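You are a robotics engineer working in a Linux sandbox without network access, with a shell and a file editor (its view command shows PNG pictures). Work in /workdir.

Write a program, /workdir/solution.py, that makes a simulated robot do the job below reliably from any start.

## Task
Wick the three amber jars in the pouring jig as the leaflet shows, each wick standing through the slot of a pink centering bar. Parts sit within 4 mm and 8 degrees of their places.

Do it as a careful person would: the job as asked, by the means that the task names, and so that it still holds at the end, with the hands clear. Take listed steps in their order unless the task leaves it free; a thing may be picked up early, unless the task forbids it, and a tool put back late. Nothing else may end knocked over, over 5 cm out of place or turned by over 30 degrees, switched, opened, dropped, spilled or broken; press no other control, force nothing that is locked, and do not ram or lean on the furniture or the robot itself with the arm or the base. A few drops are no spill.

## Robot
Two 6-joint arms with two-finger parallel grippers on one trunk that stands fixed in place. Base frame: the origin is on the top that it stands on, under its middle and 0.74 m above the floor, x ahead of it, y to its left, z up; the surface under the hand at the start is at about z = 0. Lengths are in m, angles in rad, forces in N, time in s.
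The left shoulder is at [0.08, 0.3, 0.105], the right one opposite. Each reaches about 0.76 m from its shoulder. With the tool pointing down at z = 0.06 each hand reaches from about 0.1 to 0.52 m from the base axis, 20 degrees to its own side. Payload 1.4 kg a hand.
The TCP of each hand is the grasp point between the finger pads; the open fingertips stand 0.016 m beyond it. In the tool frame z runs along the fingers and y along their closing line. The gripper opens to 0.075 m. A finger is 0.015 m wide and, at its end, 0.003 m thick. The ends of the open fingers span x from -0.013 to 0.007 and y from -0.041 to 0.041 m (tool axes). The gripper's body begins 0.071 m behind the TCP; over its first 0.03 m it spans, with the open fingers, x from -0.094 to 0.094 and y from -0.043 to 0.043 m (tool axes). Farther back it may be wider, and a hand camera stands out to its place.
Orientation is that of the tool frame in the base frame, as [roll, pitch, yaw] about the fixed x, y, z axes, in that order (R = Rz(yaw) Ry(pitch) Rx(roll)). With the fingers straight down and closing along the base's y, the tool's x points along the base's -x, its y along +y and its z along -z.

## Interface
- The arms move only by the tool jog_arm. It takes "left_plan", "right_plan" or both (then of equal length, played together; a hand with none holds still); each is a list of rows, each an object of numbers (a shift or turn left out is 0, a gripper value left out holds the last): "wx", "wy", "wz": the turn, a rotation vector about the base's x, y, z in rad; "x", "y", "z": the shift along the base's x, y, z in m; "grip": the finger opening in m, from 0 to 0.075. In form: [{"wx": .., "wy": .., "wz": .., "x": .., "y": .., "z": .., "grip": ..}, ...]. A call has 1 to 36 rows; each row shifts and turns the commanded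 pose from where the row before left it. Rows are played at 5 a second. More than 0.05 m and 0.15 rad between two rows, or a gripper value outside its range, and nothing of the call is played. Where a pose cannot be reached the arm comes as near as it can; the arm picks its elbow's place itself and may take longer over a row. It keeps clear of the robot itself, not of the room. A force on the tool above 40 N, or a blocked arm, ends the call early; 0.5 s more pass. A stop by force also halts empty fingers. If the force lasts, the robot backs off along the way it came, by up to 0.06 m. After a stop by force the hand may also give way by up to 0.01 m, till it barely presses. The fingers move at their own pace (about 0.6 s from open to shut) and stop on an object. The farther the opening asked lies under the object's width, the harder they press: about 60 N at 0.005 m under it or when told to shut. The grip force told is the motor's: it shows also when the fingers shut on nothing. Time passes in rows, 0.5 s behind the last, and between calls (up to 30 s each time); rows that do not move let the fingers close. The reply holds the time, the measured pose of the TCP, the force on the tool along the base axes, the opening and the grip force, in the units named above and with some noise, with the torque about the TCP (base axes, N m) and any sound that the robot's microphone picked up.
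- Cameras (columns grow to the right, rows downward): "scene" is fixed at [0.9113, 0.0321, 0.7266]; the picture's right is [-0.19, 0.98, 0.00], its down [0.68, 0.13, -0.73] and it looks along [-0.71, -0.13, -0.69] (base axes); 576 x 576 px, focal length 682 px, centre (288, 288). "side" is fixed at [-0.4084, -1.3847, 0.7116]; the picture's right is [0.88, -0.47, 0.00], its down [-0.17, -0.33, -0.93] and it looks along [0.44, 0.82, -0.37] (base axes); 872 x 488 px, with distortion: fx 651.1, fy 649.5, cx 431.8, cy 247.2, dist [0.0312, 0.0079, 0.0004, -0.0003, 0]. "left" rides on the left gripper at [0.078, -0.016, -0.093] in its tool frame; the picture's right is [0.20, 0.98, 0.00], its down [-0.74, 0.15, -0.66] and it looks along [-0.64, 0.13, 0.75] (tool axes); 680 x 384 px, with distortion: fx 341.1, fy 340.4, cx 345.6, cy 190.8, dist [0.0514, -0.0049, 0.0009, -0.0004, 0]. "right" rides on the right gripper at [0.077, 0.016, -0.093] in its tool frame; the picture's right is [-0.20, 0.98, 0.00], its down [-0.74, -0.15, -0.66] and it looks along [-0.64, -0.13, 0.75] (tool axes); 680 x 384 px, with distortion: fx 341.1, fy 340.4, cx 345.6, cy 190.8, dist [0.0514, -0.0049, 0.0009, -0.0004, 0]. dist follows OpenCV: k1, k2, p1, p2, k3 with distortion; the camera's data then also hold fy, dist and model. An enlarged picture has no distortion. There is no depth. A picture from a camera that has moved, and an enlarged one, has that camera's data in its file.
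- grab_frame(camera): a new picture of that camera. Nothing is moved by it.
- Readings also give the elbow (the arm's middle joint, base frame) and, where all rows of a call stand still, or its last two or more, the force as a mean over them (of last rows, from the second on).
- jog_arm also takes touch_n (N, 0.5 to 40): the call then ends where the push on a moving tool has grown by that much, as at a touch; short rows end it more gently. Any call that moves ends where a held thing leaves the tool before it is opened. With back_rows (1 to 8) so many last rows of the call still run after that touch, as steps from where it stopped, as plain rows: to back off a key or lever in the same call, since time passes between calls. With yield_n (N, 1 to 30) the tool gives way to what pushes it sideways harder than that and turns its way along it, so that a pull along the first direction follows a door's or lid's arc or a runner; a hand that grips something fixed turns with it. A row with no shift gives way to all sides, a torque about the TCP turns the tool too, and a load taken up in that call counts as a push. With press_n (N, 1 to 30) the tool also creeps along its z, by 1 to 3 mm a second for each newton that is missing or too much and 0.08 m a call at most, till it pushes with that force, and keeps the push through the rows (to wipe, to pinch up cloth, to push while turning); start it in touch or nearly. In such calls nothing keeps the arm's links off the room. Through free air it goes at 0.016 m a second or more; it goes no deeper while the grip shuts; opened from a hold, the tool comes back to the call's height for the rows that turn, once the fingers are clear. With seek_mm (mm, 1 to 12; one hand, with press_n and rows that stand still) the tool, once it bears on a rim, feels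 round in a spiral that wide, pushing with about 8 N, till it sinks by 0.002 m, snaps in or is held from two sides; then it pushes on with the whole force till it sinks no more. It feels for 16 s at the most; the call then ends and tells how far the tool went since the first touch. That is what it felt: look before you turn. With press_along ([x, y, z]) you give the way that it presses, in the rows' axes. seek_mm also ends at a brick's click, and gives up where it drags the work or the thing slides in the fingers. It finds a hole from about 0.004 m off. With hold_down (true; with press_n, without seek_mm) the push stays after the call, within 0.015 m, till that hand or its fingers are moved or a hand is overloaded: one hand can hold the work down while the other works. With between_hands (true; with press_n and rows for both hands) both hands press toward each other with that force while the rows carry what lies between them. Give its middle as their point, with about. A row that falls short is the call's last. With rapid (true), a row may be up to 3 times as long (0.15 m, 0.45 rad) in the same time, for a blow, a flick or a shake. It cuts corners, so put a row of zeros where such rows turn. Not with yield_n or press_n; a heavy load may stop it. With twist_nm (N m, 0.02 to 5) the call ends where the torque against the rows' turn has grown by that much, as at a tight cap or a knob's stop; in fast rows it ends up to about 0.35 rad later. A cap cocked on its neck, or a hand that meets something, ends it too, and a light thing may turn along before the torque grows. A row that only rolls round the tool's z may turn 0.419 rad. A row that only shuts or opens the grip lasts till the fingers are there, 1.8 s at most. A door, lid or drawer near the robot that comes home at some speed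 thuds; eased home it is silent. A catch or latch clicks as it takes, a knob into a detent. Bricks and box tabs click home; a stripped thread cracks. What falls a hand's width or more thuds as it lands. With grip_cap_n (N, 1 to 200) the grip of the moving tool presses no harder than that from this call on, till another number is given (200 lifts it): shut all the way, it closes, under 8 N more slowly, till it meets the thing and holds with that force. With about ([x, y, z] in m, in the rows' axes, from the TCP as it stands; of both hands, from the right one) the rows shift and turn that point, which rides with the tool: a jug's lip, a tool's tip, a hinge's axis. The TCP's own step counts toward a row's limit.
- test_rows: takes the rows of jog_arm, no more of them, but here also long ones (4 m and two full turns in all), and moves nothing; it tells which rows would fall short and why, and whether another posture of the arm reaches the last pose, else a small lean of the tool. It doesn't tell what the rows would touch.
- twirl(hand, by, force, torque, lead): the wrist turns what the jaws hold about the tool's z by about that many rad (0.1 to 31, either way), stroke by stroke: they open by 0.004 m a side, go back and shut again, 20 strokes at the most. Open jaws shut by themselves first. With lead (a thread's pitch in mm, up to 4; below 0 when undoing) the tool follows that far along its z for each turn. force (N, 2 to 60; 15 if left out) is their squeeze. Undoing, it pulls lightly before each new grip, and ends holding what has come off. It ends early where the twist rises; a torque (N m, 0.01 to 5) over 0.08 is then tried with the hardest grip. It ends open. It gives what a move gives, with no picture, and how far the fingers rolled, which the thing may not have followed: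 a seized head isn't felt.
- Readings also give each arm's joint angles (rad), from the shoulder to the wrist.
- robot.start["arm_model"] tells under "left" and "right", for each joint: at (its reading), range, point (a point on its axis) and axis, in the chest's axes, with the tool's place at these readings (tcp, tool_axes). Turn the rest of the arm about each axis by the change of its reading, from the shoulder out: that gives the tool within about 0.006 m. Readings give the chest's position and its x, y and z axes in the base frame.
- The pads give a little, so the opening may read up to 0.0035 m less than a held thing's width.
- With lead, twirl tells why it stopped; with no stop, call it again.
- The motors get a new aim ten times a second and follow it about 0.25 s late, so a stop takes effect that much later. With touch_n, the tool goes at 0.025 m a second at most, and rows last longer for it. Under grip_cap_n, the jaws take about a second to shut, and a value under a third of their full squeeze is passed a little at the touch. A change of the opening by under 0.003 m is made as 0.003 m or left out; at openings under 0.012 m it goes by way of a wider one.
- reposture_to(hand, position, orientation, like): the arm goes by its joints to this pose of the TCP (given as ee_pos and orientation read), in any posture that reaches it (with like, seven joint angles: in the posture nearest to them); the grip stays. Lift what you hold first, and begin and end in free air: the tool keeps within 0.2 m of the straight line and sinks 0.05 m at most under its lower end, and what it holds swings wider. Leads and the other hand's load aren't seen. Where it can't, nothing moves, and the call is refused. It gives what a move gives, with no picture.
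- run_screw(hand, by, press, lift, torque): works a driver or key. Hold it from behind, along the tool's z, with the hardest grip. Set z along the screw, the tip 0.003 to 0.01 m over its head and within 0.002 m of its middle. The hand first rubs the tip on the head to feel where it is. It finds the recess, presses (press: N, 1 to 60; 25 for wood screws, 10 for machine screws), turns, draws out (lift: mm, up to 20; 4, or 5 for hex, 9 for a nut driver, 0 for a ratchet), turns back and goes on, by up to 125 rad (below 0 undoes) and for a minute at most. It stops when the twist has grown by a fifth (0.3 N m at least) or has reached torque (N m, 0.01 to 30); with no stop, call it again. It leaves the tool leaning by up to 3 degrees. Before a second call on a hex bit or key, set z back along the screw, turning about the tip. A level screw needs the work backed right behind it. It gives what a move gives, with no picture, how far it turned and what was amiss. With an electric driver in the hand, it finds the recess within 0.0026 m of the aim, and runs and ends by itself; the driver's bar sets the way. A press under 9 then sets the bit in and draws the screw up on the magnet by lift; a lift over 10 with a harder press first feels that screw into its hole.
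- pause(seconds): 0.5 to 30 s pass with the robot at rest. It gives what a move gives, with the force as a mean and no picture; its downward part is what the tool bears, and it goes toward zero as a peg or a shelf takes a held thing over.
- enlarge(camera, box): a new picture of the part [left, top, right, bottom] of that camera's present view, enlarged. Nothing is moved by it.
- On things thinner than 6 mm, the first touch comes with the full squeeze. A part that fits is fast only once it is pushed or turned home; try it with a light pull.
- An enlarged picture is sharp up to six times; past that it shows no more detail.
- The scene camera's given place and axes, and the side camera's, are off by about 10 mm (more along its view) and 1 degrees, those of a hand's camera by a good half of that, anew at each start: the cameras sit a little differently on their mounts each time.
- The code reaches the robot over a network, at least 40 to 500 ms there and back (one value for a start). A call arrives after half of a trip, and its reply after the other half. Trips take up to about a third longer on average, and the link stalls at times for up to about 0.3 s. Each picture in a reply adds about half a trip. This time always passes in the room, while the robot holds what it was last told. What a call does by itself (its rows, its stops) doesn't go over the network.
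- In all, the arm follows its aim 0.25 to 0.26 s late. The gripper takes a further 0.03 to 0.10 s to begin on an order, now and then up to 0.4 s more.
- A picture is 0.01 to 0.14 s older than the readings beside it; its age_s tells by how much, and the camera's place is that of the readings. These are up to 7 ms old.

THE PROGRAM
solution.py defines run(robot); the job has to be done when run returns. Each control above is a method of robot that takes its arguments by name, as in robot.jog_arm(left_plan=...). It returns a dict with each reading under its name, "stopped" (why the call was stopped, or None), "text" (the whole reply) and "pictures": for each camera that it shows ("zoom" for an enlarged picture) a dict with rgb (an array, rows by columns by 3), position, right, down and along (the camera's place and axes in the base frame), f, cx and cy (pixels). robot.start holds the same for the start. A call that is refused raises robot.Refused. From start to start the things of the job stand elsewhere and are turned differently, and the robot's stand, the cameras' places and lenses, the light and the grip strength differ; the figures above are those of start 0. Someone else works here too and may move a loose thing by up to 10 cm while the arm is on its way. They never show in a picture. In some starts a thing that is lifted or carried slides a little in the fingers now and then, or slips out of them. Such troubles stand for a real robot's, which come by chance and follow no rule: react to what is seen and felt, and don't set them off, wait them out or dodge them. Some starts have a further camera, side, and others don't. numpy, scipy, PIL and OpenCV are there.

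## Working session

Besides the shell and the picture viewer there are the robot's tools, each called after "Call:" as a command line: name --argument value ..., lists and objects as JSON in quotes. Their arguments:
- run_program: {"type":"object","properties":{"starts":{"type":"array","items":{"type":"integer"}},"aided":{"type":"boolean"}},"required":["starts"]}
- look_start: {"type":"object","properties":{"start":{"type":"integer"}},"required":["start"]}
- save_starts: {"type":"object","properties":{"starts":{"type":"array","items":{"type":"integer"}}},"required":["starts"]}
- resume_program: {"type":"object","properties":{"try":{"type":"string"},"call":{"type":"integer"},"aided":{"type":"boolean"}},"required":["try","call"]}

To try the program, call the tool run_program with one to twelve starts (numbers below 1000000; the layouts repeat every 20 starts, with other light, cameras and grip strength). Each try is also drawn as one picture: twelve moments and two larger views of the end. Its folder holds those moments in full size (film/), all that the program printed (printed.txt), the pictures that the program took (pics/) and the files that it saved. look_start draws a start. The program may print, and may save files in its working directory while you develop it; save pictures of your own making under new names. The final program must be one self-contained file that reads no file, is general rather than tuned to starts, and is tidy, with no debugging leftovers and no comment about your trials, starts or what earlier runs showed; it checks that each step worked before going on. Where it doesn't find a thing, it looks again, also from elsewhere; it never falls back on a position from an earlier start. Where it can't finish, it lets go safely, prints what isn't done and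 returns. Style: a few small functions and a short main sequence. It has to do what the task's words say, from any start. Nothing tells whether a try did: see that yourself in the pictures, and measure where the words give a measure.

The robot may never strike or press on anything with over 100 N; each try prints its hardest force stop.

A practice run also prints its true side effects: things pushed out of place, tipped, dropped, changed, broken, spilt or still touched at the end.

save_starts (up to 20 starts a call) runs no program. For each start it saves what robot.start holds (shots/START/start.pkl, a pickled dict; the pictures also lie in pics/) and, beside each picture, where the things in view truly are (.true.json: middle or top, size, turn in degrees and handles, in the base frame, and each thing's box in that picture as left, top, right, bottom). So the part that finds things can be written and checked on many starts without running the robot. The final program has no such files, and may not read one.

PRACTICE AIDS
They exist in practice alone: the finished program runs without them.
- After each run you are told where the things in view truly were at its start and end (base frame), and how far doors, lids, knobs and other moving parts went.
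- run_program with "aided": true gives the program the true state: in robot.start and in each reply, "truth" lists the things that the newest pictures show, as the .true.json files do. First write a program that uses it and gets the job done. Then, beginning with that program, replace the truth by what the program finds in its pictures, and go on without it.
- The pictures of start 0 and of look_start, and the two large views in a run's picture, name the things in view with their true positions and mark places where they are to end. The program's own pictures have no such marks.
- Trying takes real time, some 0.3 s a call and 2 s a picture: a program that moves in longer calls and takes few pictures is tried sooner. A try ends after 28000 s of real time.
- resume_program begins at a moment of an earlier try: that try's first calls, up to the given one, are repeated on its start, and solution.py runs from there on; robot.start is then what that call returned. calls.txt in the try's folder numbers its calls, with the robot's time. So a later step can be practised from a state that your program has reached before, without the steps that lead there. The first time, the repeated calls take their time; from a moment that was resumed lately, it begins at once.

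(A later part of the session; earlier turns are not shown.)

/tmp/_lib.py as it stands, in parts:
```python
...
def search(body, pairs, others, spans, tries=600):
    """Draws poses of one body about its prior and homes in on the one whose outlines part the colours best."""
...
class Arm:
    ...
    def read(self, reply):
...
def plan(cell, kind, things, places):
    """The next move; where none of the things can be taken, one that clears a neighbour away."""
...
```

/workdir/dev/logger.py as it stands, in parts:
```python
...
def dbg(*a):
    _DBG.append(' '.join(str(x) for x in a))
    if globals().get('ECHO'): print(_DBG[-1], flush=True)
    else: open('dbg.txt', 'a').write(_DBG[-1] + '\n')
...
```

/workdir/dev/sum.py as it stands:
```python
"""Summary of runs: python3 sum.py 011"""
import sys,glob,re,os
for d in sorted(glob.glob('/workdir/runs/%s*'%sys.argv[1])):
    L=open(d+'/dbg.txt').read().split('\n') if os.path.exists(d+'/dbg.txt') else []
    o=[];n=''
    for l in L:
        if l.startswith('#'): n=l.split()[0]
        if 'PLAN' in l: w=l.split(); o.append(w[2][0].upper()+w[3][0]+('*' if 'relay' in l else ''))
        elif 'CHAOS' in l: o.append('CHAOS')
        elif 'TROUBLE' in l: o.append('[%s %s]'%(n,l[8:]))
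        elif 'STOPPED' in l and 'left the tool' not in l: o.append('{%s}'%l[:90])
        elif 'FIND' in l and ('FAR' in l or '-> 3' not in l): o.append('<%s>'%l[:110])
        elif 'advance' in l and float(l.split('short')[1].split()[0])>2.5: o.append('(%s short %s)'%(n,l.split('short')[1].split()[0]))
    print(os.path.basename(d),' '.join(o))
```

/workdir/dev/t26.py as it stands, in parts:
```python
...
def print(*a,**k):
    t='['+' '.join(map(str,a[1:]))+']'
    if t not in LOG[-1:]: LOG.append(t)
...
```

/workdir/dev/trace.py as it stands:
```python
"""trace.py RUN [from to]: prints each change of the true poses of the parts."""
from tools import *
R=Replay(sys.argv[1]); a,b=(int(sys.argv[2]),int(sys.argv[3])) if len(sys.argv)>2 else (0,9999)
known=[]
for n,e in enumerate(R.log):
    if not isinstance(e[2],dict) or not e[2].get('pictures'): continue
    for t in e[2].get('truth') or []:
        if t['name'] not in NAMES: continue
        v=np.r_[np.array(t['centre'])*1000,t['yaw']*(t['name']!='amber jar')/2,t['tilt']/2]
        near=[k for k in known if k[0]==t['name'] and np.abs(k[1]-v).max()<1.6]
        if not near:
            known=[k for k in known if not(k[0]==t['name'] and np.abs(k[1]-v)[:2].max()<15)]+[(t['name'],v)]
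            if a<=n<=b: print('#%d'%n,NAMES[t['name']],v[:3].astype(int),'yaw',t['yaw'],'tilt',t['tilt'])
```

Call:
run_program --starts '[80,93,94,99,81,87,108,70]' --aided true

```text
start 80: the program ran to its end; ended at 711 s after 644 calls; force stops 0; side effects: none; picture: runs/023_start80/film.png
truly, at the start (base frame, m): amber jar middle [0.291, 0.152, 0.042], turned -158.0 degrees; wooden wick middle [0.395, -0.035, 0.058], turned -82.0 degrees; centering bar middle [0.224, -0.346, 0.012], turned -9.0 degrees; amber jar middle [0.385, 0.13, 0.042], turned -90.0 degrees; wooden wick middle [0.395, -0.095, 0.058], turned -100.0 degrees; centering bar middle [0.331, -0.295, 0.02], turned -88.0 degrees; amber jar middle [0.405, 0.04, 0.042], turned -90.0 degrees; wooden wick middle [0.395, -0.155, 0.058], turned -87.0 degrees; centering bar middle [0.462, -0.291, 0.02], turned -27.0 degrees; yellow tea towel middle [0.363, -0.492, 0.008], its own corners [[0.211, -0.447, 0.001], [0.213, -0.578, 0.001], [0.258, -0.537, 0.006], [0.424, -0.384, 0.001]], 35% lying open; wicking board middle [0.355, -0.07, 0.01], turned -90.0 degrees; pouring jig middle [0.28, -0.07, 0.023], turned -90.0 degrees; leaflet middle [0.636, -0.065, 0.133], turned -91.0 degrees; orange t-shirt middle [0.131, 0.628, 0.032], its own corners (two of the hem, then the upper outer ends) [[0.135, 0.549, 0.001], [0.127, 0.621, 0.001], [0.229, 0.677, 0.001], [0.054, 0.573, 0.001]], the middle of its top edge [0.153, 0.712, 0.005], 20% lying open
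truly, at the end (base frame, m): amber jar middle [0.28, 0.017, 0.048], turned -176.0 degrees; wooden wick middle [0.28, 0.018, 0.069], turned -90.0 degrees; centering bar middle [0.28, 0.017, 0.081], turned 90.0 degrees; amber jar middle [0.28, -0.071, 0.048], turned -117.0 degrees; wooden wick middle [0.28, -0.07, 0.069], turned -90.0 degrees; centering bar middle [0.28, -0.158, 0.081], turned -90.0 degrees; amber jar middle [0.28, -0.158, 0.048], turned -107.0 degrees; wooden wick middle [0.281, -0.157, 0.069], turned -90.0 degrees; centering bar middle [0.281, -0.071, 0.081], turned 90.0 degrees; yellow tea towel middle [0.363, -0.492, 0.008], its own corners [[0.211, -0.447, 0.001], [0.213, -0.578, 0.001], [0.258, -0.537, 0.006], [0.424, -0.384, 0.001]], 35% lying open; wicking board middle [0.355, -0.07, 0.01], turned -90.0 degrees; leaflet middle [0.636, -0.065, 0.133], turned -91.0 degrees; pouring jig middle [0.28, -0.07, 0.023], turned -90.0 degrees
Trouble: a bar has been moved
All jars are in place.
All wicks are in place.
All bars are in place.
cpu 173 s, calls 644, pictures 221

start 93: the program ran to its end; ended at 798 s after 537 calls; force stops 0; side effects: none; picture: runs/023_start93/film.png
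truly, at the start (base frame, m): amber jar middle [0.283, 0.272, 0.042], turned -66.0 degrees; wooden wick middle [0.395, 0.065, 0.058], turned -82.0 degrees; centering bar middle [0.267, -0.229, 0.017], turned 84.0 degrees; amber jar middle [0.385, 0.23, 0.042], turned -90.0 degrees; wooden wick middle [0.395, 0.005, 0.058], turned -100.0 degrees; centering bar middle [0.329, -0.192, 0.02], turned 90.0 degrees; amber jar middle [0.462, 0.194, 0.042], turned -14.0 degrees; wooden wick middle [0.395, -0.055, 0.058], turned -87.0 degrees; centering bar middle [0.46, -0.015, 0.02], turned -9.0 degrees; yellow tea towel middle [0.363, -0.392, 0.008], its own corners [[0.211, -0.347, 0.001], [0.213, -0.478, 0.001], [0.258, -0.437, 0.006], [0.424, -0.284, 0.001]], 35% lying open; wicking board middle [0.355, 0.03, 0.01], turned -90.0 degrees; pouring jig middle [0.28, 0.03, 0.023], turned -90.0 degrees; leaflet middle [0.633, 0.035, 0.133], turned -89.0 degrees
truly, at the end (base frame, m): amber jar middle [0.28, 0.029, 0.048], turned -113.0 degrees; wooden wick middle [0.281, 0.03, 0.069], turned -91.0 degrees; centering bar middle [0.28, -0.059, 0.081], turned 90.0 degrees; amber jar middle [0.28, 0.119, 0.048], turned -127.0 degrees; wooden wick middle [0.28, 0.118, 0.069], turned -91.0 degrees; centering bar middle [0.281, 0.029, 0.081], turned 90.0 degrees; amber jar middle [0.28, -0.059, 0.048], turned -63.0 degrees; wooden wick middle [0.281, -0.058, 0.069], turned -90.0 degrees; centering bar middle [0.28, 0.119, 0.081], turned -90.0 degrees; yellow tea towel middle [0.363, -0.392, 0.008], its own corners [[0.211, -0.347, 0.001], [0.213, -0.478, 0.001], [0.258, -0.437, 0.006], [0.424, -0.284, 0.001]], 35% lying open; wicking board middle [0.355, 0.03, 0.01],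 turned -90.0 degrees; pouring jig middle [0.28, 0.03, 0.023], turned -90.0 degrees; leaflet middle [0.633, 0.035, 0.133], turned -89.0 degrees
All jars are in place.
All wicks are in place.
All bars are in place.
cpu 148 s, calls 537, pictures 196

start 94: the program ran to its end; ended at 986 s after 610 calls; force stops 0; side effects: none; picture: runs/023_start94/film.png
truly, at the start (base frame, m): amber jar middle [0.293, 0.206, 0.036], turned 11.0 degrees; wooden wick middle [0.395, -0.035, 0.058], turned -82.0 degrees; centering bar middle [0.334, -0.283, 0.02], turned -174.0 degrees; amber jar middle [0.378, 0.216, 0.03], turned 42.0 degrees; wooden wick middle [0.395, -0.095, 0.058], turned -100.0 degrees; centering bar middle [0.218, -0.334, 0.015], turned 52.0 degrees; amber jar middle [0.41, 0.096, 0.042], turned 28.0 degrees; wooden wick middle [0.395, -0.155, 0.058], turned -87.0 degrees; centering bar middle [0.454, -0.047, 0.02], turned 105.0 degrees; yellow tea towel middle [0.363, -0.492, 0.008], its own corners [[0.211, -0.447, 0.001], [0.213, -0.578, 0.001], [0.258, -0.537, 0.006], [0.424, -0.384, 0.001]], 35% lying open; wicking board middle [0.355, -0.07, 0.01], turned -90.0 degrees; pouring jig middle [0.28, -0.07, 0.023], turned -90.0 degrees; leaflet middle [0.624, -0.052, 0.133], turned -90.0 degrees; orange t-shirt middle [0.131, 0.628, 0.032], its own corners (two of the hem, then the upper outer ends) [[0.135, 0.549, 0.001], [0.127, 0.621, 0.001], [0.229, 0.677, 0.001], [0.054, 0.573, 0.001]], the middle of its top edge [0.153, 0.712, 0.005], 20% lying open
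truly, at the end (base frame, m): amber jar middle [0.28, -0.071, 0.048], turned -38.0 degrees; wooden wick middle [0.28, -0.07, 0.069], turned -90.0 degrees; centering bar middle [0.28, -0.071, 0.081], turned -90.0 degrees; amber jar middle [0.28, 0.019, 0.048], turned 12.0 degrees; wooden wick middle [0.28, -0.158, 0.069], turned -89.0 degrees; centering bar middle [0.28, -0.159, 0.081], turned -90.0 degrees; amber jar middle [0.28, -0.159, 0.048], turned 48.0 degrees; wooden wick middle [0.281, 0.018, 0.069], turned -90.0 degrees; centering bar middle [0.281, 0.019, 0.081], turned 90.0 degrees; yellow tea towel middle [0.363, -0.492, 0.008], its own corners [[0.211, -0.447, 0.001], [0.213, -0.578, 0.001], [0.258, -0.537, 0.006], [0.424, -0.384, 0.001]], 35% lying open; leaflet middle [0.624, -0.052, 0.133], turned -90.0 degrees; wicking board middle [0.355, -0.07, 0.01], turned -90.0 degrees; pouring jig middle [0.28, -0.07, 0.023], turned -90.0 degrees
Trouble: a jar has been moved
All jars are in place.
All wicks are in place.
All bars are in place.
cpu 151 s, calls 610, pictures 212

start 99: the program ran to its end; ended at 1026 s after 632 calls; force stops 0; side effects: none; picture: runs/023_start99/film.png
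truly, at the start (base frame, m): amber jar middle [0.254, 0.346, 0.038], turned 85.0 degrees; wooden wick middle [0.345, 0.115, 0.058], turned -82.0 degrees; centering bar middle [0.167, -0.191, 0.008], turned -11.0 degrees; amber jar middle [0.371, 0.207, 0.042], turned 165.0 degrees; wooden wick middle [0.345, 0.055, 0.058], turned -100.0 degrees; centering bar middle [0.281, -0.15, 0.02], turned -77.0 degrees; amber jar middle [0.37, -0.132, 0.042], turned -170.0 degrees; wooden wick middle [0.345, -0.005, 0.058], turned -87.0 degrees; centering bar middle [0.424, 0.028, 0.02], turned 168.0 degrees; yellow tea towel middle [0.313, -0.342, 0.008], its own corners [[0.161, -0.297, 0.001], [0.163, -0.428, 0.001], [0.208, -0.387, 0.006], [0.374, -0.234, 0.001]], 35% lying open; wicking board middle [0.305, 0.08, 0.01], turned -90.0 degrees; leaflet middle [0.582, 0.077, 0.133], turned -91.0 degrees; pouring jig middle [0.23, 0.08, 0.023], turned -90.0 degrees
truly, at the end (base frame, m): amber jar middle [0.23, 0.079, 0.048], turned -8.0 degrees; wooden wick middle [0.23, 0.168, 0.069], turned -90.0 degrees; centering bar middle [0.23, -0.009, 0.081], turned 90.0 degrees; amber jar middle [0.23, 0.169, 0.048], turned 130.0 degrees; wooden wick middle [0.23, 0.08, 0.069], turned -91.0 degrees; centering bar middle [0.23, 0.079, 0.081], turned -90.0 degrees; amber jar middle [0.23, -0.009, 0.048], turned -133.0 degrees; wooden wick middle [0.23, -0.008, 0.069], turned -90.0 degrees; centering bar middle [0.23, 0.169, 0.081], turned 90.0 degrees; yellow tea towel middle [0.313, -0.342, 0.008], its own corners [[0.161, -0.297, 0.001], [0.163, -0.428, 0.001], [0.208, -0.387, 0.006], [0.374, -0.234, 0.001]], 35% lying open; wicking board middle [0.305, 0.08, 0.01], turned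 -90.0 degrees; leaflet middle [0.582, 0.077, 0.133], turned -91.0 degrees; pouring jig middle [0.23, 0.08, 0.023], turned -90.0 degrees
Trouble: a bar has been moved
Trouble: the right arm cannot reach its aim
All jars are in place.
All wicks are in place.
All bars are in place.
cpu 170 s, calls 632, pictures 223

start 81: the program ran to its end; ended at 913 s after 674 calls; force stops 0; side effects: none; picture: runs/023_start81/film.png
truly, at the start (base frame, m): amber jar middle [0.313, 0.177, 0.042], turned 3.0 degrees; wooden wick middle [0.395, -0.035, 0.058], turned -82.0 degrees; centering bar middle [0.19, -0.126, 0.011], turned -145.0 degrees; amber jar middle [0.449, 0.036, 0.042], turned -156.0 degrees; wooden wick middle [0.395, -0.095, 0.058], turned -100.0 degrees; centering bar middle [0.193, -0.331, 0.012], turned -43.0 degrees; amber jar middle [0.471, -0.124, 0.042], turned -139.0 degrees; wooden wick middle [0.395, -0.155, 0.058], turned -87.0 degrees; centering bar middle [0.44, -0.224, 0.02], turned -2.0 degrees; yellow tea towel middle [0.363, -0.492, 0.008], its own corners [[0.211, -0.447, 0.001], [0.213, -0.578, 0.001], [0.258, -0.537, 0.006], [0.424, -0.384, 0.001]], 35% lying open; wicking board middle [0.355, -0.07, 0.01], turned -90.0 degrees; pouring jig middle [0.28, -0.07, 0.023], turned -90.0 degrees; leaflet middle [0.63, -0.086, 0.133], turned -92.0 degrees; orange t-shirt middle [0.131, 0.628, 0.032], its own corners (two of the hem, then the upper outer ends) [[0.135, 0.549, 0.001], [0.127, 0.621, 0.001], [0.229, 0.677, 0.001], [0.054, 0.573, 0.001]], the middle of its top edge [0.153, 0.712, 0.005], 20% lying open
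truly, at the end (base frame, m): amber jar middle [0.28, 0.017, 0.048], turned -32.0 degrees; wooden wick middle [0.28, 0.018, 0.069], turned -90.0 degrees; centering bar middle [0.281, -0.071, 0.081], turned -90.0 degrees; amber jar middle [0.281, -0.071, 0.048], turned -148.0 degrees; wooden wick middle [0.281, -0.071, 0.069], turned -89.0 degrees; centering bar middle [0.281, 0.017, 0.081], turned 90.0 degrees; amber jar middle [0.28, -0.159, 0.048], turned -126.0 degrees; wooden wick middle [0.28, -0.159, 0.069], turned -89.0 degrees; centering bar middle [0.28, -0.159, 0.081], turned 91.0 degrees; yellow tea towel middle [0.363, -0.492, 0.008], its own corners [[0.211, -0.447, 0.001], [0.213, -0.578, 0.001], [0.258, -0.537, 0.006], [0.424, -0.384, 0.001]], 35% lying open; wicking board middle [0.355, -0.07, 0.01], turned -90.0 degrees; leaflet middle [0.63, -0.086, 0.133], turned -92.0 degrees; pouring jig middle [0.28, -0.07, 0.023], turned -90.0 degrees
Trouble: a bar slipped out of the fingers
All jars are in place.
All wicks are in place.
All bars are in place.
cpu 188 s, calls 674, pictures 217

start 87: the program ran to its end; ended at 795 s after 744 calls; force stops 0; side effects: none; picture: runs/023_start87/film.png
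truly, at the start (base frame, m): amber jar middle [0.309, 0.304, 0.036], turned 78.0 degrees; wooden wick middle [0.395, 0.065, 0.058], turned -82.0 degrees; centering bar middle [0.338, -0.234, 0.016], turned 60.0 degrees; amber jar middle [0.474, -0.056, 0.042], turned -143.0 degrees; wooden wick middle [0.395, 0.005, 0.058], turned -100.0 degrees; centering bar middle [0.191, -0.033, 0.012], turned -94.0 degrees; amber jar middle [0.472, 0.176, 0.042], turned -180.0 degrees; wooden wick middle [0.395, -0.055, 0.058], turned -87.0 degrees; centering bar middle [0.476, -0.2, 0.02], turned 105.0 degrees; yellow tea towel middle [0.363, -0.392, 0.008], its own corners [[0.211, -0.347, 0.001], [0.213, -0.478, 0.001], [0.258, -0.437, 0.006], [0.424, -0.284, 0.001]], 35% lying open; wicking board middle [0.355, 0.03, 0.01], turned -90.0 degrees; pouring jig middle [0.28, 0.03, 0.023], turned -90.0 degrees; leaflet middle [0.632, 0.006, 0.133], turned -91.0 degrees
truly, at the end (base frame, m): amber jar middle [0.28, 0.03, 0.048], turned 17.0 degrees; wooden wick middle [0.28, 0.119, 0.069], turned -90.0 degrees; centering bar middle [0.28, 0.03, 0.081], turned 88.0 degrees; amber jar middle [0.28, -0.059, 0.048], turned -130.0 degrees; wooden wick middle [0.281, 0.031, 0.069], turned -90.0 degrees; centering bar middle [0.28, 0.119, 0.081], turned -90.0 degrees; amber jar middle [0.28, 0.119, 0.048], turned 154.0 degrees; wooden wick middle [0.28, -0.058, 0.069], turned -89.0 degrees; centering bar middle [0.28, -0.059, 0.081], turned -90.0 degrees; yellow tea towel middle [0.363, -0.392, 0.008], its own corners [[0.211, -0.347, 0.001], [0.213, -0.478, 0.001], [0.258, -0.437, 0.006], [0.424, -0.284, 0.001]], 35% lying open; leaflet middle [0.632, 0.006, 0.133], turned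 -91.0 degrees; wicking board middle [0.355, 0.03, 0.01], turned -90.0 degrees; pouring jig middle [0.28, 0.03, 0.023], turned -90.0 degrees
All jars are in place.
All wicks are in place.
All bars are in place.
cpu 190 s, calls 744, pictures 234

start 108: the program ran to its end; ended at 899 s after 776 calls; force stops 0; side effects: none; picture: runs/023_start108/film.png
truly, at the start (base frame, m): amber jar middle [0.295, 0.144, 0.039], turned 82.0 degrees; wooden wick middle [0.345, -0.085, 0.058], turned -82.0 degrees; centering bar middle [0.29, -0.367, 0.02], turned -50.0 degrees; amber jar middle [0.384, 0.023, 0.042], turned -34.0 degrees; wooden wick middle [0.345, -0.145, 0.058], turned -100.0 degrees; centering bar middle [0.137, -0.312, 0.012], turned 85.0 degrees; amber jar middle [0.417, -0.215, 0.042], turned -26.0 degrees; wooden wick middle [0.345, -0.205, 0.058], turned -87.0 degrees; centering bar middle [0.373, -0.359, 0.02], turned 52.0 degrees; wicking board middle [0.305, -0.12, 0.01], turned -90.0 degrees; pouring jig middle [0.23, -0.12, 0.023], turned -90.0 degrees; leaflet middle [0.584, -0.081, 0.133], turned -90.0 degrees; yellow tea towel middle [0.313, -0.542, 0.008], its own corners [[0.161, -0.497, 0.001], [0.163, -0.628, 0.001], [0.208, -0.587, 0.006], [0.374, -0.434, 0.001]], 35% lying open
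truly, at the end (base frame, m): amber jar middle [0.23, -0.033, 0.048], turned 50.0 degrees; wooden wick middle [0.231, -0.12, 0.069], turned -90.0 degrees; centering bar middle [0.23, -0.033, 0.081], turned 90.0 degrees; amber jar middle [0.23, -0.121, 0.048], turned -12.0 degrees; wooden wick middle [0.231, -0.208, 0.069], turned -90.0 degrees; centering bar middle [0.231, -0.209, 0.081], turned -91.0 degrees; amber jar middle [0.23, -0.209, 0.048], turned -14.0 degrees; wooden wick middle [0.231, -0.032, 0.069], turned -90.0 degrees; centering bar middle [0.231, -0.121, 0.081], turned 90.0 degrees; yellow tea towel middle [0.313, -0.542, 0.008], its own corners [[0.161, -0.497, 0.001], [0.163, -0.628, 0.001], [0.208, -0.587, 0.006], [0.374, -0.434, 0.001]], 35% lying open; leaflet middle [0.584, -0.081, 0.133], turned -90.0 degrees; wicking board middle [0.305, -0.12, 0.01], turned -90.0 degrees; pouring jig middle [0.23, -0.12, 0.023], turned -90.0 degrees
All jars are in place.
All wicks are in place.
All bars are in place.
cpu 179 s, calls 776, pictures 204

start 70: the program ran to its end; ended at 889 s after 637 calls; force stops 0; side effects: none; picture: runs/023_start70/film.png
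truly, at the start (base frame, m): amber jar middle [0.307, 0.211, 0.042], turned 89.0 degrees; wooden wick middle [0.395, 0.065, 0.058], turned -82.0 degrees; centering bar middle [0.324, -0.249, 0.008], turned 166.0 degrees; amber jar middle [0.385, 0.23, 0.042], turned -90.0 degrees; wooden wick middle [0.395, 0.005, 0.058], turned -100.0 degrees; centering bar middle [0.2, -0.179, 0.015], turned -162.0 degrees; amber jar middle [0.475, 0.197, 0.042], turned 164.0 degrees; wooden wick middle [0.395, -0.055, 0.058], turned -87.0 degrees; centering bar middle [0.409, -0.209, 0.02], turned 115.0 degrees; yellow tea towel middle [0.363, -0.392, 0.008], its own corners [[0.211, -0.347, 0.001], [0.213, -0.478, 0.001], [0.258, -0.437, 0.006], [0.424, -0.284, 0.001]], 35% lying open; wicking board middle [0.355, 0.03, 0.01], turned -90.0 degrees; pouring jig middle [0.28, 0.03, 0.023], turned -90.0 degrees; leaflet middle [0.626, 0.027, 0.133], turned -91.0 degrees
truly, at the end (base frame, m): amber jar middle [0.28, 0.117, 0.048], turned 65.0 degrees; wooden wick middle [0.28, 0.03, 0.069], turned -90.0 degrees; centering bar middle [0.281, 0.117, 0.081], turned -90.0 degrees; amber jar middle [0.28, 0.029, 0.048], turned -129.0 degrees; wooden wick middle [0.28, 0.118, 0.069], turned -90.0 degrees; centering bar middle [0.28, -0.059, 0.081], turned -90.0 degrees; amber jar middle [0.28, -0.059, 0.048], turned 121.0 degrees; wooden wick middle [0.28, -0.058, 0.069], turned -90.0 degrees; centering bar middle [0.28, 0.029, 0.081], turned -90.0 degrees; yellow tea towel middle [0.363, -0.392, 0.008], its own corners [[0.211, -0.347, 0.001], [0.213, -0.478, 0.001], [0.258, -0.437, 0.006], [0.424, -0.284, 0.001]], 35% lying open; wicking board middle [0.355, 0.03, 0.01],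 turned -90.0 degrees; leaflet middle [0.626, 0.027, 0.133], turned -91.0 degrees; pouring jig middle [0.28, 0.03, 0.023], turned -90.0 degrees
All jars are in place.
All wicks are in place.
All bars are in place.
cpu 153 s, calls 637, pictures 204
```

```bash
cd /workdir/dev; cp -r ../src /tmp/src_023; python3 sum.py 023; grep -n -B8 -A12 "cannot reach" ../runs/023_start99/dbg.txt | cut -c1-220; python3 trace.py 023_start99 | tail -30
```

```text
023_start108 Rj Lj Rj Rw Rw Rw Rb Rb Rb* Rb
023_start70 Lj Lj Lj Lw Lw Rw Rb (#464 short 2.6) (#466 short 2.6) Rb Rb
023_start80 Lj Lj Rj Rw Rw Lw Rb (#381 short 2.8) (#383 short 4.0) Rb [#429 a bar has been moved] Rb Rb* Rb
023_start81 Lj Rj Rj Rw Rw Rw Rb Rb Rb* [#593 a bar slipped out of the fingers] Rb
023_start87 Lj Lj Rj Lw Rw Lw Rb Rb (#472 short 3.3) (#503 short 3.2) (#537 short 3.2) Lb* Lb
023_start93 Lj Lj Lj Lw Rw Lw Rb Rb Lb
023_start94 Lj Lj Lj [#152 a jar has been moved] Rj Rw Rw Rw Rb Rb Lb
023_start99 Lj Lj Rj Lw Lw Rw Lb Rb [#430 a bar has been moved] Rb Rb [#541 the right arm cannot reach its aim] Rb
183-#526   fix True [-1.2 0.0 0.5|0.2 -0.1 -0.0]
184-#526   look hand [0.3 -0.1 0.0|-0.0 -0.1 -0.0] | bar 0.35 err(-1.1 0.9 -2.4 y-1 t2/13 z137) held[-2.2 0.5 2.2|1.3 -0.7 0.3] | jar 0.67 err(0.2 0.7 0.0 t0/0 z48) d[0.2 0.0 -0.0|0.0 -0.0 0.0] | wick 0.85 err(-0.2 -0.9 
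185-#529 #531   settle [0.1 -0.0 0.6|-0.2 0.2 -0.0]
186-#531   look hand [0.0 -0.0 -0.1|-0.1 -0.0 -0.1] | bar 0.41 err(-0.5 -0.5 -0.4 y0 t2/12 z134) held[-1.2 1.1 0.2|3.0 1.0 0.1] | jar 0.70 err(0.1 0.5 0.0 t0/0 z48) d[-0.2 -0.0 0.0|0.1 0.1 0.0] | wick 0.85 err(-0.3 -1.1 
187-#534 #536   settle [0.1 0.0 -0.2|-0.2 -0.1 -0.2]
188-#536   look hand [0.2 -0.0 0.0|-0.1 0.1 0.0] | bar 0.45 err(-0.3 -1.1 1.4 y1 t2/10 z132) held[-0.5 1.7 -1.0|5.6 0.8 -0.4] | jar 0.70 err(0.1 0.5 -0.0 t0/0 z48) d[0.0 -0.0 -0.0|0.0 0.2 0.0] | wick 0.70 err(0.0 0.7 -0.
189-#539 #541   settle [0.4 -0.2 -0.1|-0.0 -0.1 0.1]
190-#541   look hand [-0.3 -0.1 -0.1|0.1 -0.1 -0.0] | bar 0.55 err(-0.1 -0.4 0.5 y-0 t5/8 z131) held[-0.9 2.2 -0.1|10.1 0.1 -0.3] | jar 0.74 err(0.2 0.5 0.1 t0/0 z48) d[-0.0 -0.1 0.1|0.0 0.1 -0.0] | wick 0.71 err(0.1 0.1
191:TROUBLE the right arm cannot reach its aim
192-#545 #553   advance short 0.6 [0.6 0.3 -0.5|-0.1 0.1 0.3]
193-#554   grip 35.0 -> 35.0 [-1.2 -1.1 2.0|0.1 0.1 -0.4]
194-#557   fix True [0.1 -0.1 -0.1|0.0 0.0 0.0]
195-#558   fix True [-0.2 1.1 0.5|-0.0 0.1 -0.1]
196-#560   grip 75.0 -> 75.0 [-0.1 0.1 0.0|-0.1 -0.1 0.1]
197-#561   fix True [-0.0 0.1 0.5|-0.0 0.0 -0.1]
198-#564 FIND bar 2 -> 3 err(0.3 0.0 -0.3 y-0 t1/0 z20)
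199-#564 PLAN right bar [ 325. -116.   20.] -> [220.  -5.  81.]  g6 cost 3.0
200-#565   grip 42.0 -> 41.9 [0.0 0.2 -0.2|0.0 -0.1 0.1]
201-#567   fix True [-1.0 -0.6 -0.1|-0.0 -0.0 0.1]
202-#568   look hand [0.2 -0.1 0.2|-0.1 0.1 0.0] | bar 0.70 err(0.5 0.2 0.2 y-0 t0/0 z20) d[0.2 0.1 0.4|-0.4 -0.1 -0.0]
203-#570 #571   settle [-0.3 -0.1 0.2|0.2 0.0 -0.1]
#120 jar [230 167  73] yaw 129.0 tilt 0
#133 jar [230 168  48] yaw 130.0 tilt 0
#155 jar [230  -9  77] yaw -133.0 tilt 1
#161 jar [230  -8  73] yaw -133.0 tilt 0
#176 jar [230  -8  48] yaw -133.0 tilt 0
#206 wick [228 169 139] yaw -89.0 tilt 0
#211 wick [230 168 134] yaw -90.0 tilt 0
#234 wick [231 167  69] yaw -90.0 tilt 0
#260 wick [228  80 139] yaw -90.0 tilt 1
#268 wick [230  80 135] yaw -90.0 tilt 0
#292 wick [229  80  69] yaw -90.0 tilt 0
#316 wick [228  -8 139] yaw -89.0 tilt 1
#323 wick [230  -8 134] yaw -88.0 tilt 0
#347 wick [231  -7  69] yaw -88.0 tilt 0
#380 bar [231 170 138] yaw 90.0 tilt 0
#385 bar [231 167 132] yaw 90.0 tilt 1
#415 bar [230 169  81] yaw 90.0 tilt 0
#429 bar [ 305 -105   20] yaw -84.0 tilt 0
#464 bar [229  81 136] yaw -89.0 tilt 0
#469 bar [229  81 132] yaw -90.0 tilt 0
#496 jar [230  79  48] yaw -8.0 tilt 0
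#496 bar [230  79  81] yaw -90.0 tilt 0
#525 bar [231  -7 137] yaw 90.0 tilt 13
#531 bar [231  -9 134] yaw 90.0 tilt 12
#536 bar [231  -8 132] yaw 90.0 tilt 10
#541 bar [232  -5 131] yaw 90.0 tilt 8
#556 bar [ 334 -120   20] yaw 23.0 tilt 0
#581 bar [229 -10 136] yaw 90.0 tilt 0
#588 bar [231  -7 132] yaw 90.0 tilt 0
#617 bar [230  -9  81] yaw 90.0 tilt 0
```

```bash
cd /workdir; sed -n 168,184p runs/023_start99/dbg.txt | cut -c1-200; cat > /tmp/g.py <<'EOF'
import glob,re
for f in sorted(glob.glob('/workdir/runs/02[123]_*/dbg.txt')+glob.glob('/workdir/runs/018_*/dbg.txt')):
    L=open(f).read().split('\n'); plan=None; gap=None
    for l in L:
        if 'PLAN' in l: plan=l; gap=None; first=True
        m=re.search(r'grip 0.0 -> (\S+)',l)
        if m: gap=float(m[1])
        m=re.search(r'\| bar (\S+) err\(\S+ \S+ \S+ y\S+ t(\d+)/(\d+) z\d+\) held\[(\S+) (\S+) (\S+)\|(\S+) (\S+) (\S+)\]',l)
        if m and first:
            first=False
            if 'relay' not in plan: print(gap, f[14:25], plan.split()[-3], 'score',m[1],'tilt est/true',m[2],m[3],'held',m[7],m[8],m[9])
EOF
python3 /tmp/g.py | sort -n | awk '{if ($1>23.9 || NR%8==0) print}'
```

```text
#486 #488   advance short 0.3 [-0.2 0.4 0.2|0.2 -0.2 0.1]
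#488 #490   advance short 0.3 [-1.2 -0.2 -0.4|-0.0 -0.4 -0.1]
#490 #493   advance short 0.4 [0.5 0.4 -0.2|0.0 0.4 0.1]
#494   grip 35.0 -> 35.4 [0.4 0.1 0.3|0.0 -0.0 -0.0]
#496   look hand [-0.4 0.7 -0.1|-0.1 -0.2 -0.1] | bar 0.82 err(0.3 -0.0 0.2 y-0 t0/0 z81) d[-0.4 -0.7 0.1|0.2 0.1 -0.1]
#501   grip 75.0 -> 75.0 [-0.4 -0.8 -0.5|0.1 -0.2 -0.3]
#502   fix True [-0.1 0.0 0.2|0.0 -0.0 0.0]
#508 PLAN right bar [ 160. -190.    6.] -> [220.  -5.  81.]  g3 cost 9.5
#509   grip 46.2 -> 46.1 [-0.9 0.2 0.3|-0.0 0.0 -0.0]
#511   fix True [-1.0 0.2 -0.6|-0.0 -0.0 0.1]
#512   look hand [-0.0 -0.1 0.4|-0.1 0.0 0.0] | bar 0.83 err(0.2 -0.1 -0.2 y-0 t1/0 z8) d[-0.7 0.6 1.3|-1.3 0.1 0.8]
#514 #515   settle [0.5 -0.4 -0.0|0.0 0.3 0.3]
#515   look hand [-0.1 0.0 0.2|-0.0 -0.0 0.0] | bar 0.83 err(0.0 -0.1 -0.1 y-0 t0/0 z8) d[-0.1 -0.0 0.1|-0.4 0.2 -0.0]
#517 #522   advance short -0.2 [0.2 -1.2 0.2|-0.2 -0.1 -0.3]
#523   grip 0.0 -> 24.6 [0.8 1.0 -0.1|0.1 0.1 0.3]
#526   fix True [-1.2 0.0 0.5|0.2 -0.1 -0.0]
#526   look hand [0.3 -0.1 0.0|-0.0 -0.1 -0.0] | bar 0.35 err(-1.1 0.9 -2.4 y-1 t2/13 z137) held[-2.2 0.5 2.2|1.3 -0.7 0.3] | jar 0.67 err(0.2 0.7 0.0 t0/0 z48) d[0.2 0.0 -0.0|0.0 -0.0 0.0] | wick 0.8
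23.3 023_start80 g4 score 0.64 tilt est/true 1 1 held -0.0 -0.1 -0.3
23.4 018_start61 g4 score 0.74 tilt est/true 0 1 held 0.0 -0.3 -0.5
23.4 021_start91 g2 score 0.86 tilt est/true 0 0 held -0.2 0.2 -0.0
23.4 023_start10 g4 score 0.75 tilt est/true 1 1 held -0.2 0.4 -0.3
23.4 023_start94 g6 score 0.79 tilt est/true 1 1 held -0.2 -0.1 -0.1
23.5 021_start82 g6 score 0.72 tilt est/true 0 0 held -0.4 -0.2 -0.3
23.5 022_start89 g4 score 0.76 tilt est/true 0 1 held -0.4 0.4 0.2
23.5 023_start93 g4 score 0.69 tilt est/true 0 0 held 0.1 0.2 0.0
23.6 021_start88 g4 score 0.70 tilt est/true 1 1 held -0.4 0.3 -0.3
23.6 022_start84 g4 score 0.75 tilt est/true 0 0 held 0.4 -0.3 0.1
23.9 022_start84 g6 score 0.76 tilt est/true 3 3 held 2.0 -1.2 -0.1
24.1 018_start79 g3 score 0.77 tilt est/true 3 5 held 2.5 -0.2 0.4
24.2 022_start86 g4 score 0.67 tilt est/true 2 3 held -2.0 0.2 -0.4
24.4 022_start85 g7 score 0.70 tilt est/true 4 6 held 3.3 -1.2 -1.3
24.6 023_start99 g3 score 0.35 tilt est/true 2 13 held 1.3 -0.7 0.3
25.0 022_start92 g5 score 0.52 tilt est/true 6 9 held 5.9 -0.1 -0.5
```

```bash
cd /workdir; cat runs/02[123]_*/dbg.txt runs/018_*/dbg.txt | grep -o "grip 0.0 -> [0-9.]*" | awk '{print $4}' | sort -n | uniq -c | awk '{printf "%s:%s ",$2,$1}'; echo; grep -n -A22 "PLAN right bar" runs/023_start81/dbg.txt | grep -A22 relay | cut -c1-190; cd dev; python3 trace.py 023_start81 560 700
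```

```text
0.0:3 0.4:2 0.5:3 0.6:64 0.7:18 0.8:11 10.0:1 14.7:1 15.0:1 15.1:1 15.2:3 15.3:2 23.0:1 23.1:1 23.2:2 23.3:8 23.4:31 23.5:28 23.6:14 23.7:4 23.8:2 23.9:1 24.1:1 24.2:1 24.4:1 24.6:1 25.0:1 53.6:1 54.0:2 54.1:4 54.2:7 54.3:2 54.4:4 54.5:4 54.6:9 54.7:9 54.8:5 54.9:5 55.0:20 55.1:19 55.2:4 55.3:2 55.4:5 
168:#575 PLAN right bar [ 199. -339.   11.] -> [ 435. -273.   26.] relay g19 cost 4.6
169-#576   grip 34.0 -> 34.3 [0.3 -0.3 0.2|0.0 -0.3 0.2]
170-#578   fix False [0.0 0.0 0.0|-0.0 -0.0 -0.0]
171-#579   look hand [0.3 -0.3 -0.1|0.1 -0.0 0.1] | bar 0.75 err(-0.3 -0.6 -0.0 y0 t90/90 z12) d[-1.4 0.9 -0.5|0.0 0.0 0.2]
172-#582 #584   settle [-0.1 -0.7 1.1|0.1 -0.1 -0.1]
173-#584   look hand [0.1 0.2 -0.0|0.1 -0.0 -0.0] | bar 0.75 err(-0.3 -0.5 0.0 y0 t90/90 z12) d[-0.1 0.1 -0.1|0.2 -0.1 0.1]
174-#587 #592   advance short 0.3 [-0.5 0.8 -0.3|-0.3 -0.1 0.2]
175-#593   grip 0.0 -> 15.2 [0.4 0.1 0.4|0.1 -0.0 0.0]
176-TROUBLE a bar slipped out of the fingers
177-#596   fix True [0.2 -0.1 -0.1|-0.0 -0.1 -0.0]
178-#597   fix False [0.0 -0.0 -0.0|0.0 -0.0 -0.0]
179-#599   grip 75.0 -> 75.0 [-1.5 -0.3 0.2|-0.2 -0.2 -0.3]
180-#600   fix True [0.4 -0.3 -0.3|0.1 -0.0 0.1]
181-#603 FIND bar 2 -> 3 err(-0.6 0.1 -0.5 y-1 t1/0 z20)
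182:#603 PLAN right bar [ 441. -278.   19.] -> [281.  13.  81.]  g4 cost 2.6
183-#604   grip 42.0 -> 42.0 [0.2 0.5 0.6|-0.2 -0.1 0.1]
184-#606   fix True [0.2 -0.3 -0.2|0.0 -0.0 0.1]
185-#607   look hand [0.1 -0.1 0.3|0.0 -0.0 -0.0] | bar 0.75 err(-0.6 -0.1 0.2 y-0 t0/0 z20) d[0.1 0.2 0.7|0.1 0.1 0.2]
186-#610 #611   settle [0.6 -0.2 0.2|-0.0 0.2 0.1]
187-#611   look hand [0.1 -0.2 -0.1|0.0 -0.0 0.0] | bar 0.75 err(-0.5 -0.1 0.2 y-0 t0/0 z20) d[0.0 0.1 -0.0|0.2 0.0 0.1]
188-#614 #619   advance short 0.5 [0.2 -0.2 -0.5|0.3 -0.1 -0.2]
189-#620   grip 0.0 -> 23.3 [0.6 0.0 0.1|-0.1 -0.0 -0.1]
190-#623   fix True [0.5 -0.8 0.7|-0.0 0.2 0.1]
#595 bar [ 437 -275   20] yaw 48.0 tilt 0
#622 bar [280  19 135] yaw 90.0 tilt 1
#631 bar [280  17 133] yaw 90.0 tilt 1
#659 wick [280  18  69] yaw -90.0 tilt 2
#659 bar [281  17  81] yaw 90.0 tilt 0
```

```bash
cd /workdir; awk 'length>120' src/*.py | wc -l; which black pyflakes flake8 pylint ruff autopep8 2>/dev/null; python3 -c "import pyflakes" ; cat dev/chaos.py; cat dev/slips.py | head -40
```

```text
37

# ---- dev only: lets go of a load on its way, now and then, to try the recovery
_CH = dict(rng=None, done=set())
@_wrap(Arm, 'travel')
def _(old, arm, goal, *a):
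    if _CH['rng'] is None: _CH['rng'] = np.random.default_rng(int(arm.cell.robot.start['right_ee_pos'][2] * 1e4 + arm.cell.robot.start['left_ee_pos'][0] * 1e4))
    rng, load = _CH['rng'], arm.load
    if load and load.kind not in _CH['done'] and rng.random() < 0.45:
        _CH['done'].add(load.kind)
        tilt = rot(rng.uniform(0, 7) * Z) @ X * rng.uniform(5, 28) * DEG
        T = arm.reachable(pose(arm.hand.T[:3, 3] + rng.uniform(0.02, 0.05) * Z, rot(tilt) @ arm.hand.T[:3, :3]))
        if arm.room(T, arm.gap, arm.cell.obstacles(arm, [load]), load) < 0.005: T = arm.reachable(shifted(arm.hand.T, 0.04 * Z))
        arm.step(T)
        dbg(_n(arm.cell), 'CHAOS drop', load.kind.name, (load.T[:3, 3] * 1000).round())
        arm.cell.robot.jog_arm(**{arm.side + '_plan': [{'grip': min(OPEN, arm.gap + 0.02)}, {'x': 0.0}, {'x': 0.0}]})
        arm.grip(0)
    return old(arm, goal, *a)
"""Real slips in runs: where the hand was, and how the thing came to lie."""
from tools import *
for d in sorted(sum((glob.glob('/workdir/runs/%s*'%a) for a in sys.argv[1:]),[])):
    if not os.path.exists(d+'/log.pkl') or not os.path.exists(d+'/dbg.txt'): continue
    log=pickle.load(open(d+'/log.pkl','rb'))['log']; L=open(d+'/dbg.txt').read().split('\n')
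    for i,l in enumerate(L):
        if 'slipped' not in l or any('CHAOS' in x for x in L[i-3:i]): continue
        kind=l.split()[2]; n=int([x for x in L[i:] if x.startswith('#')][0].split()[0][1:]); n=max(k for k in range(n) if log[k][0]=='jog_arm' and (log[k][2]['stopped'] or k<n-6))
        side=list(log[n][1])[0][:-5]; p=np.array(log[n][2][side+'_ee_pos']); ts={}
        for e in log[n:n+14]:
            for t in e[2].get('truth') or []:
                if NAMES.get(t['name'])==kind: ts[np.linalg.norm(np.array(t['centre'])[:2]-p[:2])]=t
        t=ts[min(ts)] if ts else None
        print(d[-11:],kind,'#%d'%n,len(log[n][1][side+'_plan']),'rows; hand',(p*1000).round(),'->',t and (t['centre'],t['tilt']),(log[n][2]['stopped'] or '')[:40])Traceback (most recent call last):
  File "<string>", line 1, in <module>
    import pyflakes
ModuleNotFoundError: No module named 'pyflakes'
```

```bash
cd /workdir/dev; python3 slips.py 011 012 013 014 015 016 018 021 022 023 2>&1 | cut -c1-200; grep -h "TROUBLE" ../runs/0{18,21,22,23}_*/dbg.txt | sort | uniq -c | sort -rn
```

```text
/011_start0 jar #206 27 rows; hand [402.  33. 140.] -> ([0.404, 0.039, 0.042], 0) stopped in row 5 (right hand): the held 
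/011_start2 jar #164 34 rows; hand [474. 133. 184.] -> ([0.479, 0.208, 0.04], 91) stopped in row 7 (left hand): the held t
/011_start6 bar #447 36 rows; hand [ 412. -327.  156.] -> ([0.398, -0.348, 0.011], 7) stopped in row 9 (right hand): the held 
018_start61 jar #55 23 rows; hand [ 472. -117.  144.] -> ([0.47, -0.123, 0.042], 0) stopped in row 5 (right hand): the held 
018_start61 jar #219 28 rows; hand [446.  43. 175.] -> ([0.4, 0.09, 0.04], 90) stopped in row 6 (right hand): the held 
018_start79 jar #53 26 rows; hand [265. 333. 111.] -> ([0.264, 0.344, 0.039], 28) stopped in row 6 (left hand): the held t
021_start98 jar #99 27 rows; hand [451.  94. 136.] -> ([0.453, 0.098, 0.042], 0) stopped in row 4 (left hand): the held t
023_start81 bar #594 31 rows; hand [ 420. -251.   58.] -> ([0.437, -0.275, 0.02], 0) stopped in row 31 (right hand): the held
      9 TROUBLE the left arm finds no free way
      8 TROUBLE no bar can be taken where it lies
      6 TROUBLE a jar is not where it was
      6 TROUBLE a bar has been moved
      5 TROUBLE a jar has been moved
      4 TROUBLE the fingers did not get a bar
      4 TROUBLE a wick has been moved
      4 TROUBLE a jar slipped out of the fingers
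      3 TROUBLE the fingers did not get a wick
      2 TROUBLE the wick does not sit in the fingers as it was gripped
      1 TROUBLE the right arm was stopped on its way
      1 TROUBLE the right arm cannot reach its aim
      1 TROUBLE the left arm cannot reach its aim
      1 TROUBLE a wick is not where it was
      1 TROUBLE a wick is not to be seen
      1 TROUBLE a bar slipped out of the fingers
      1 TROUBLE a bar is not where it was
```

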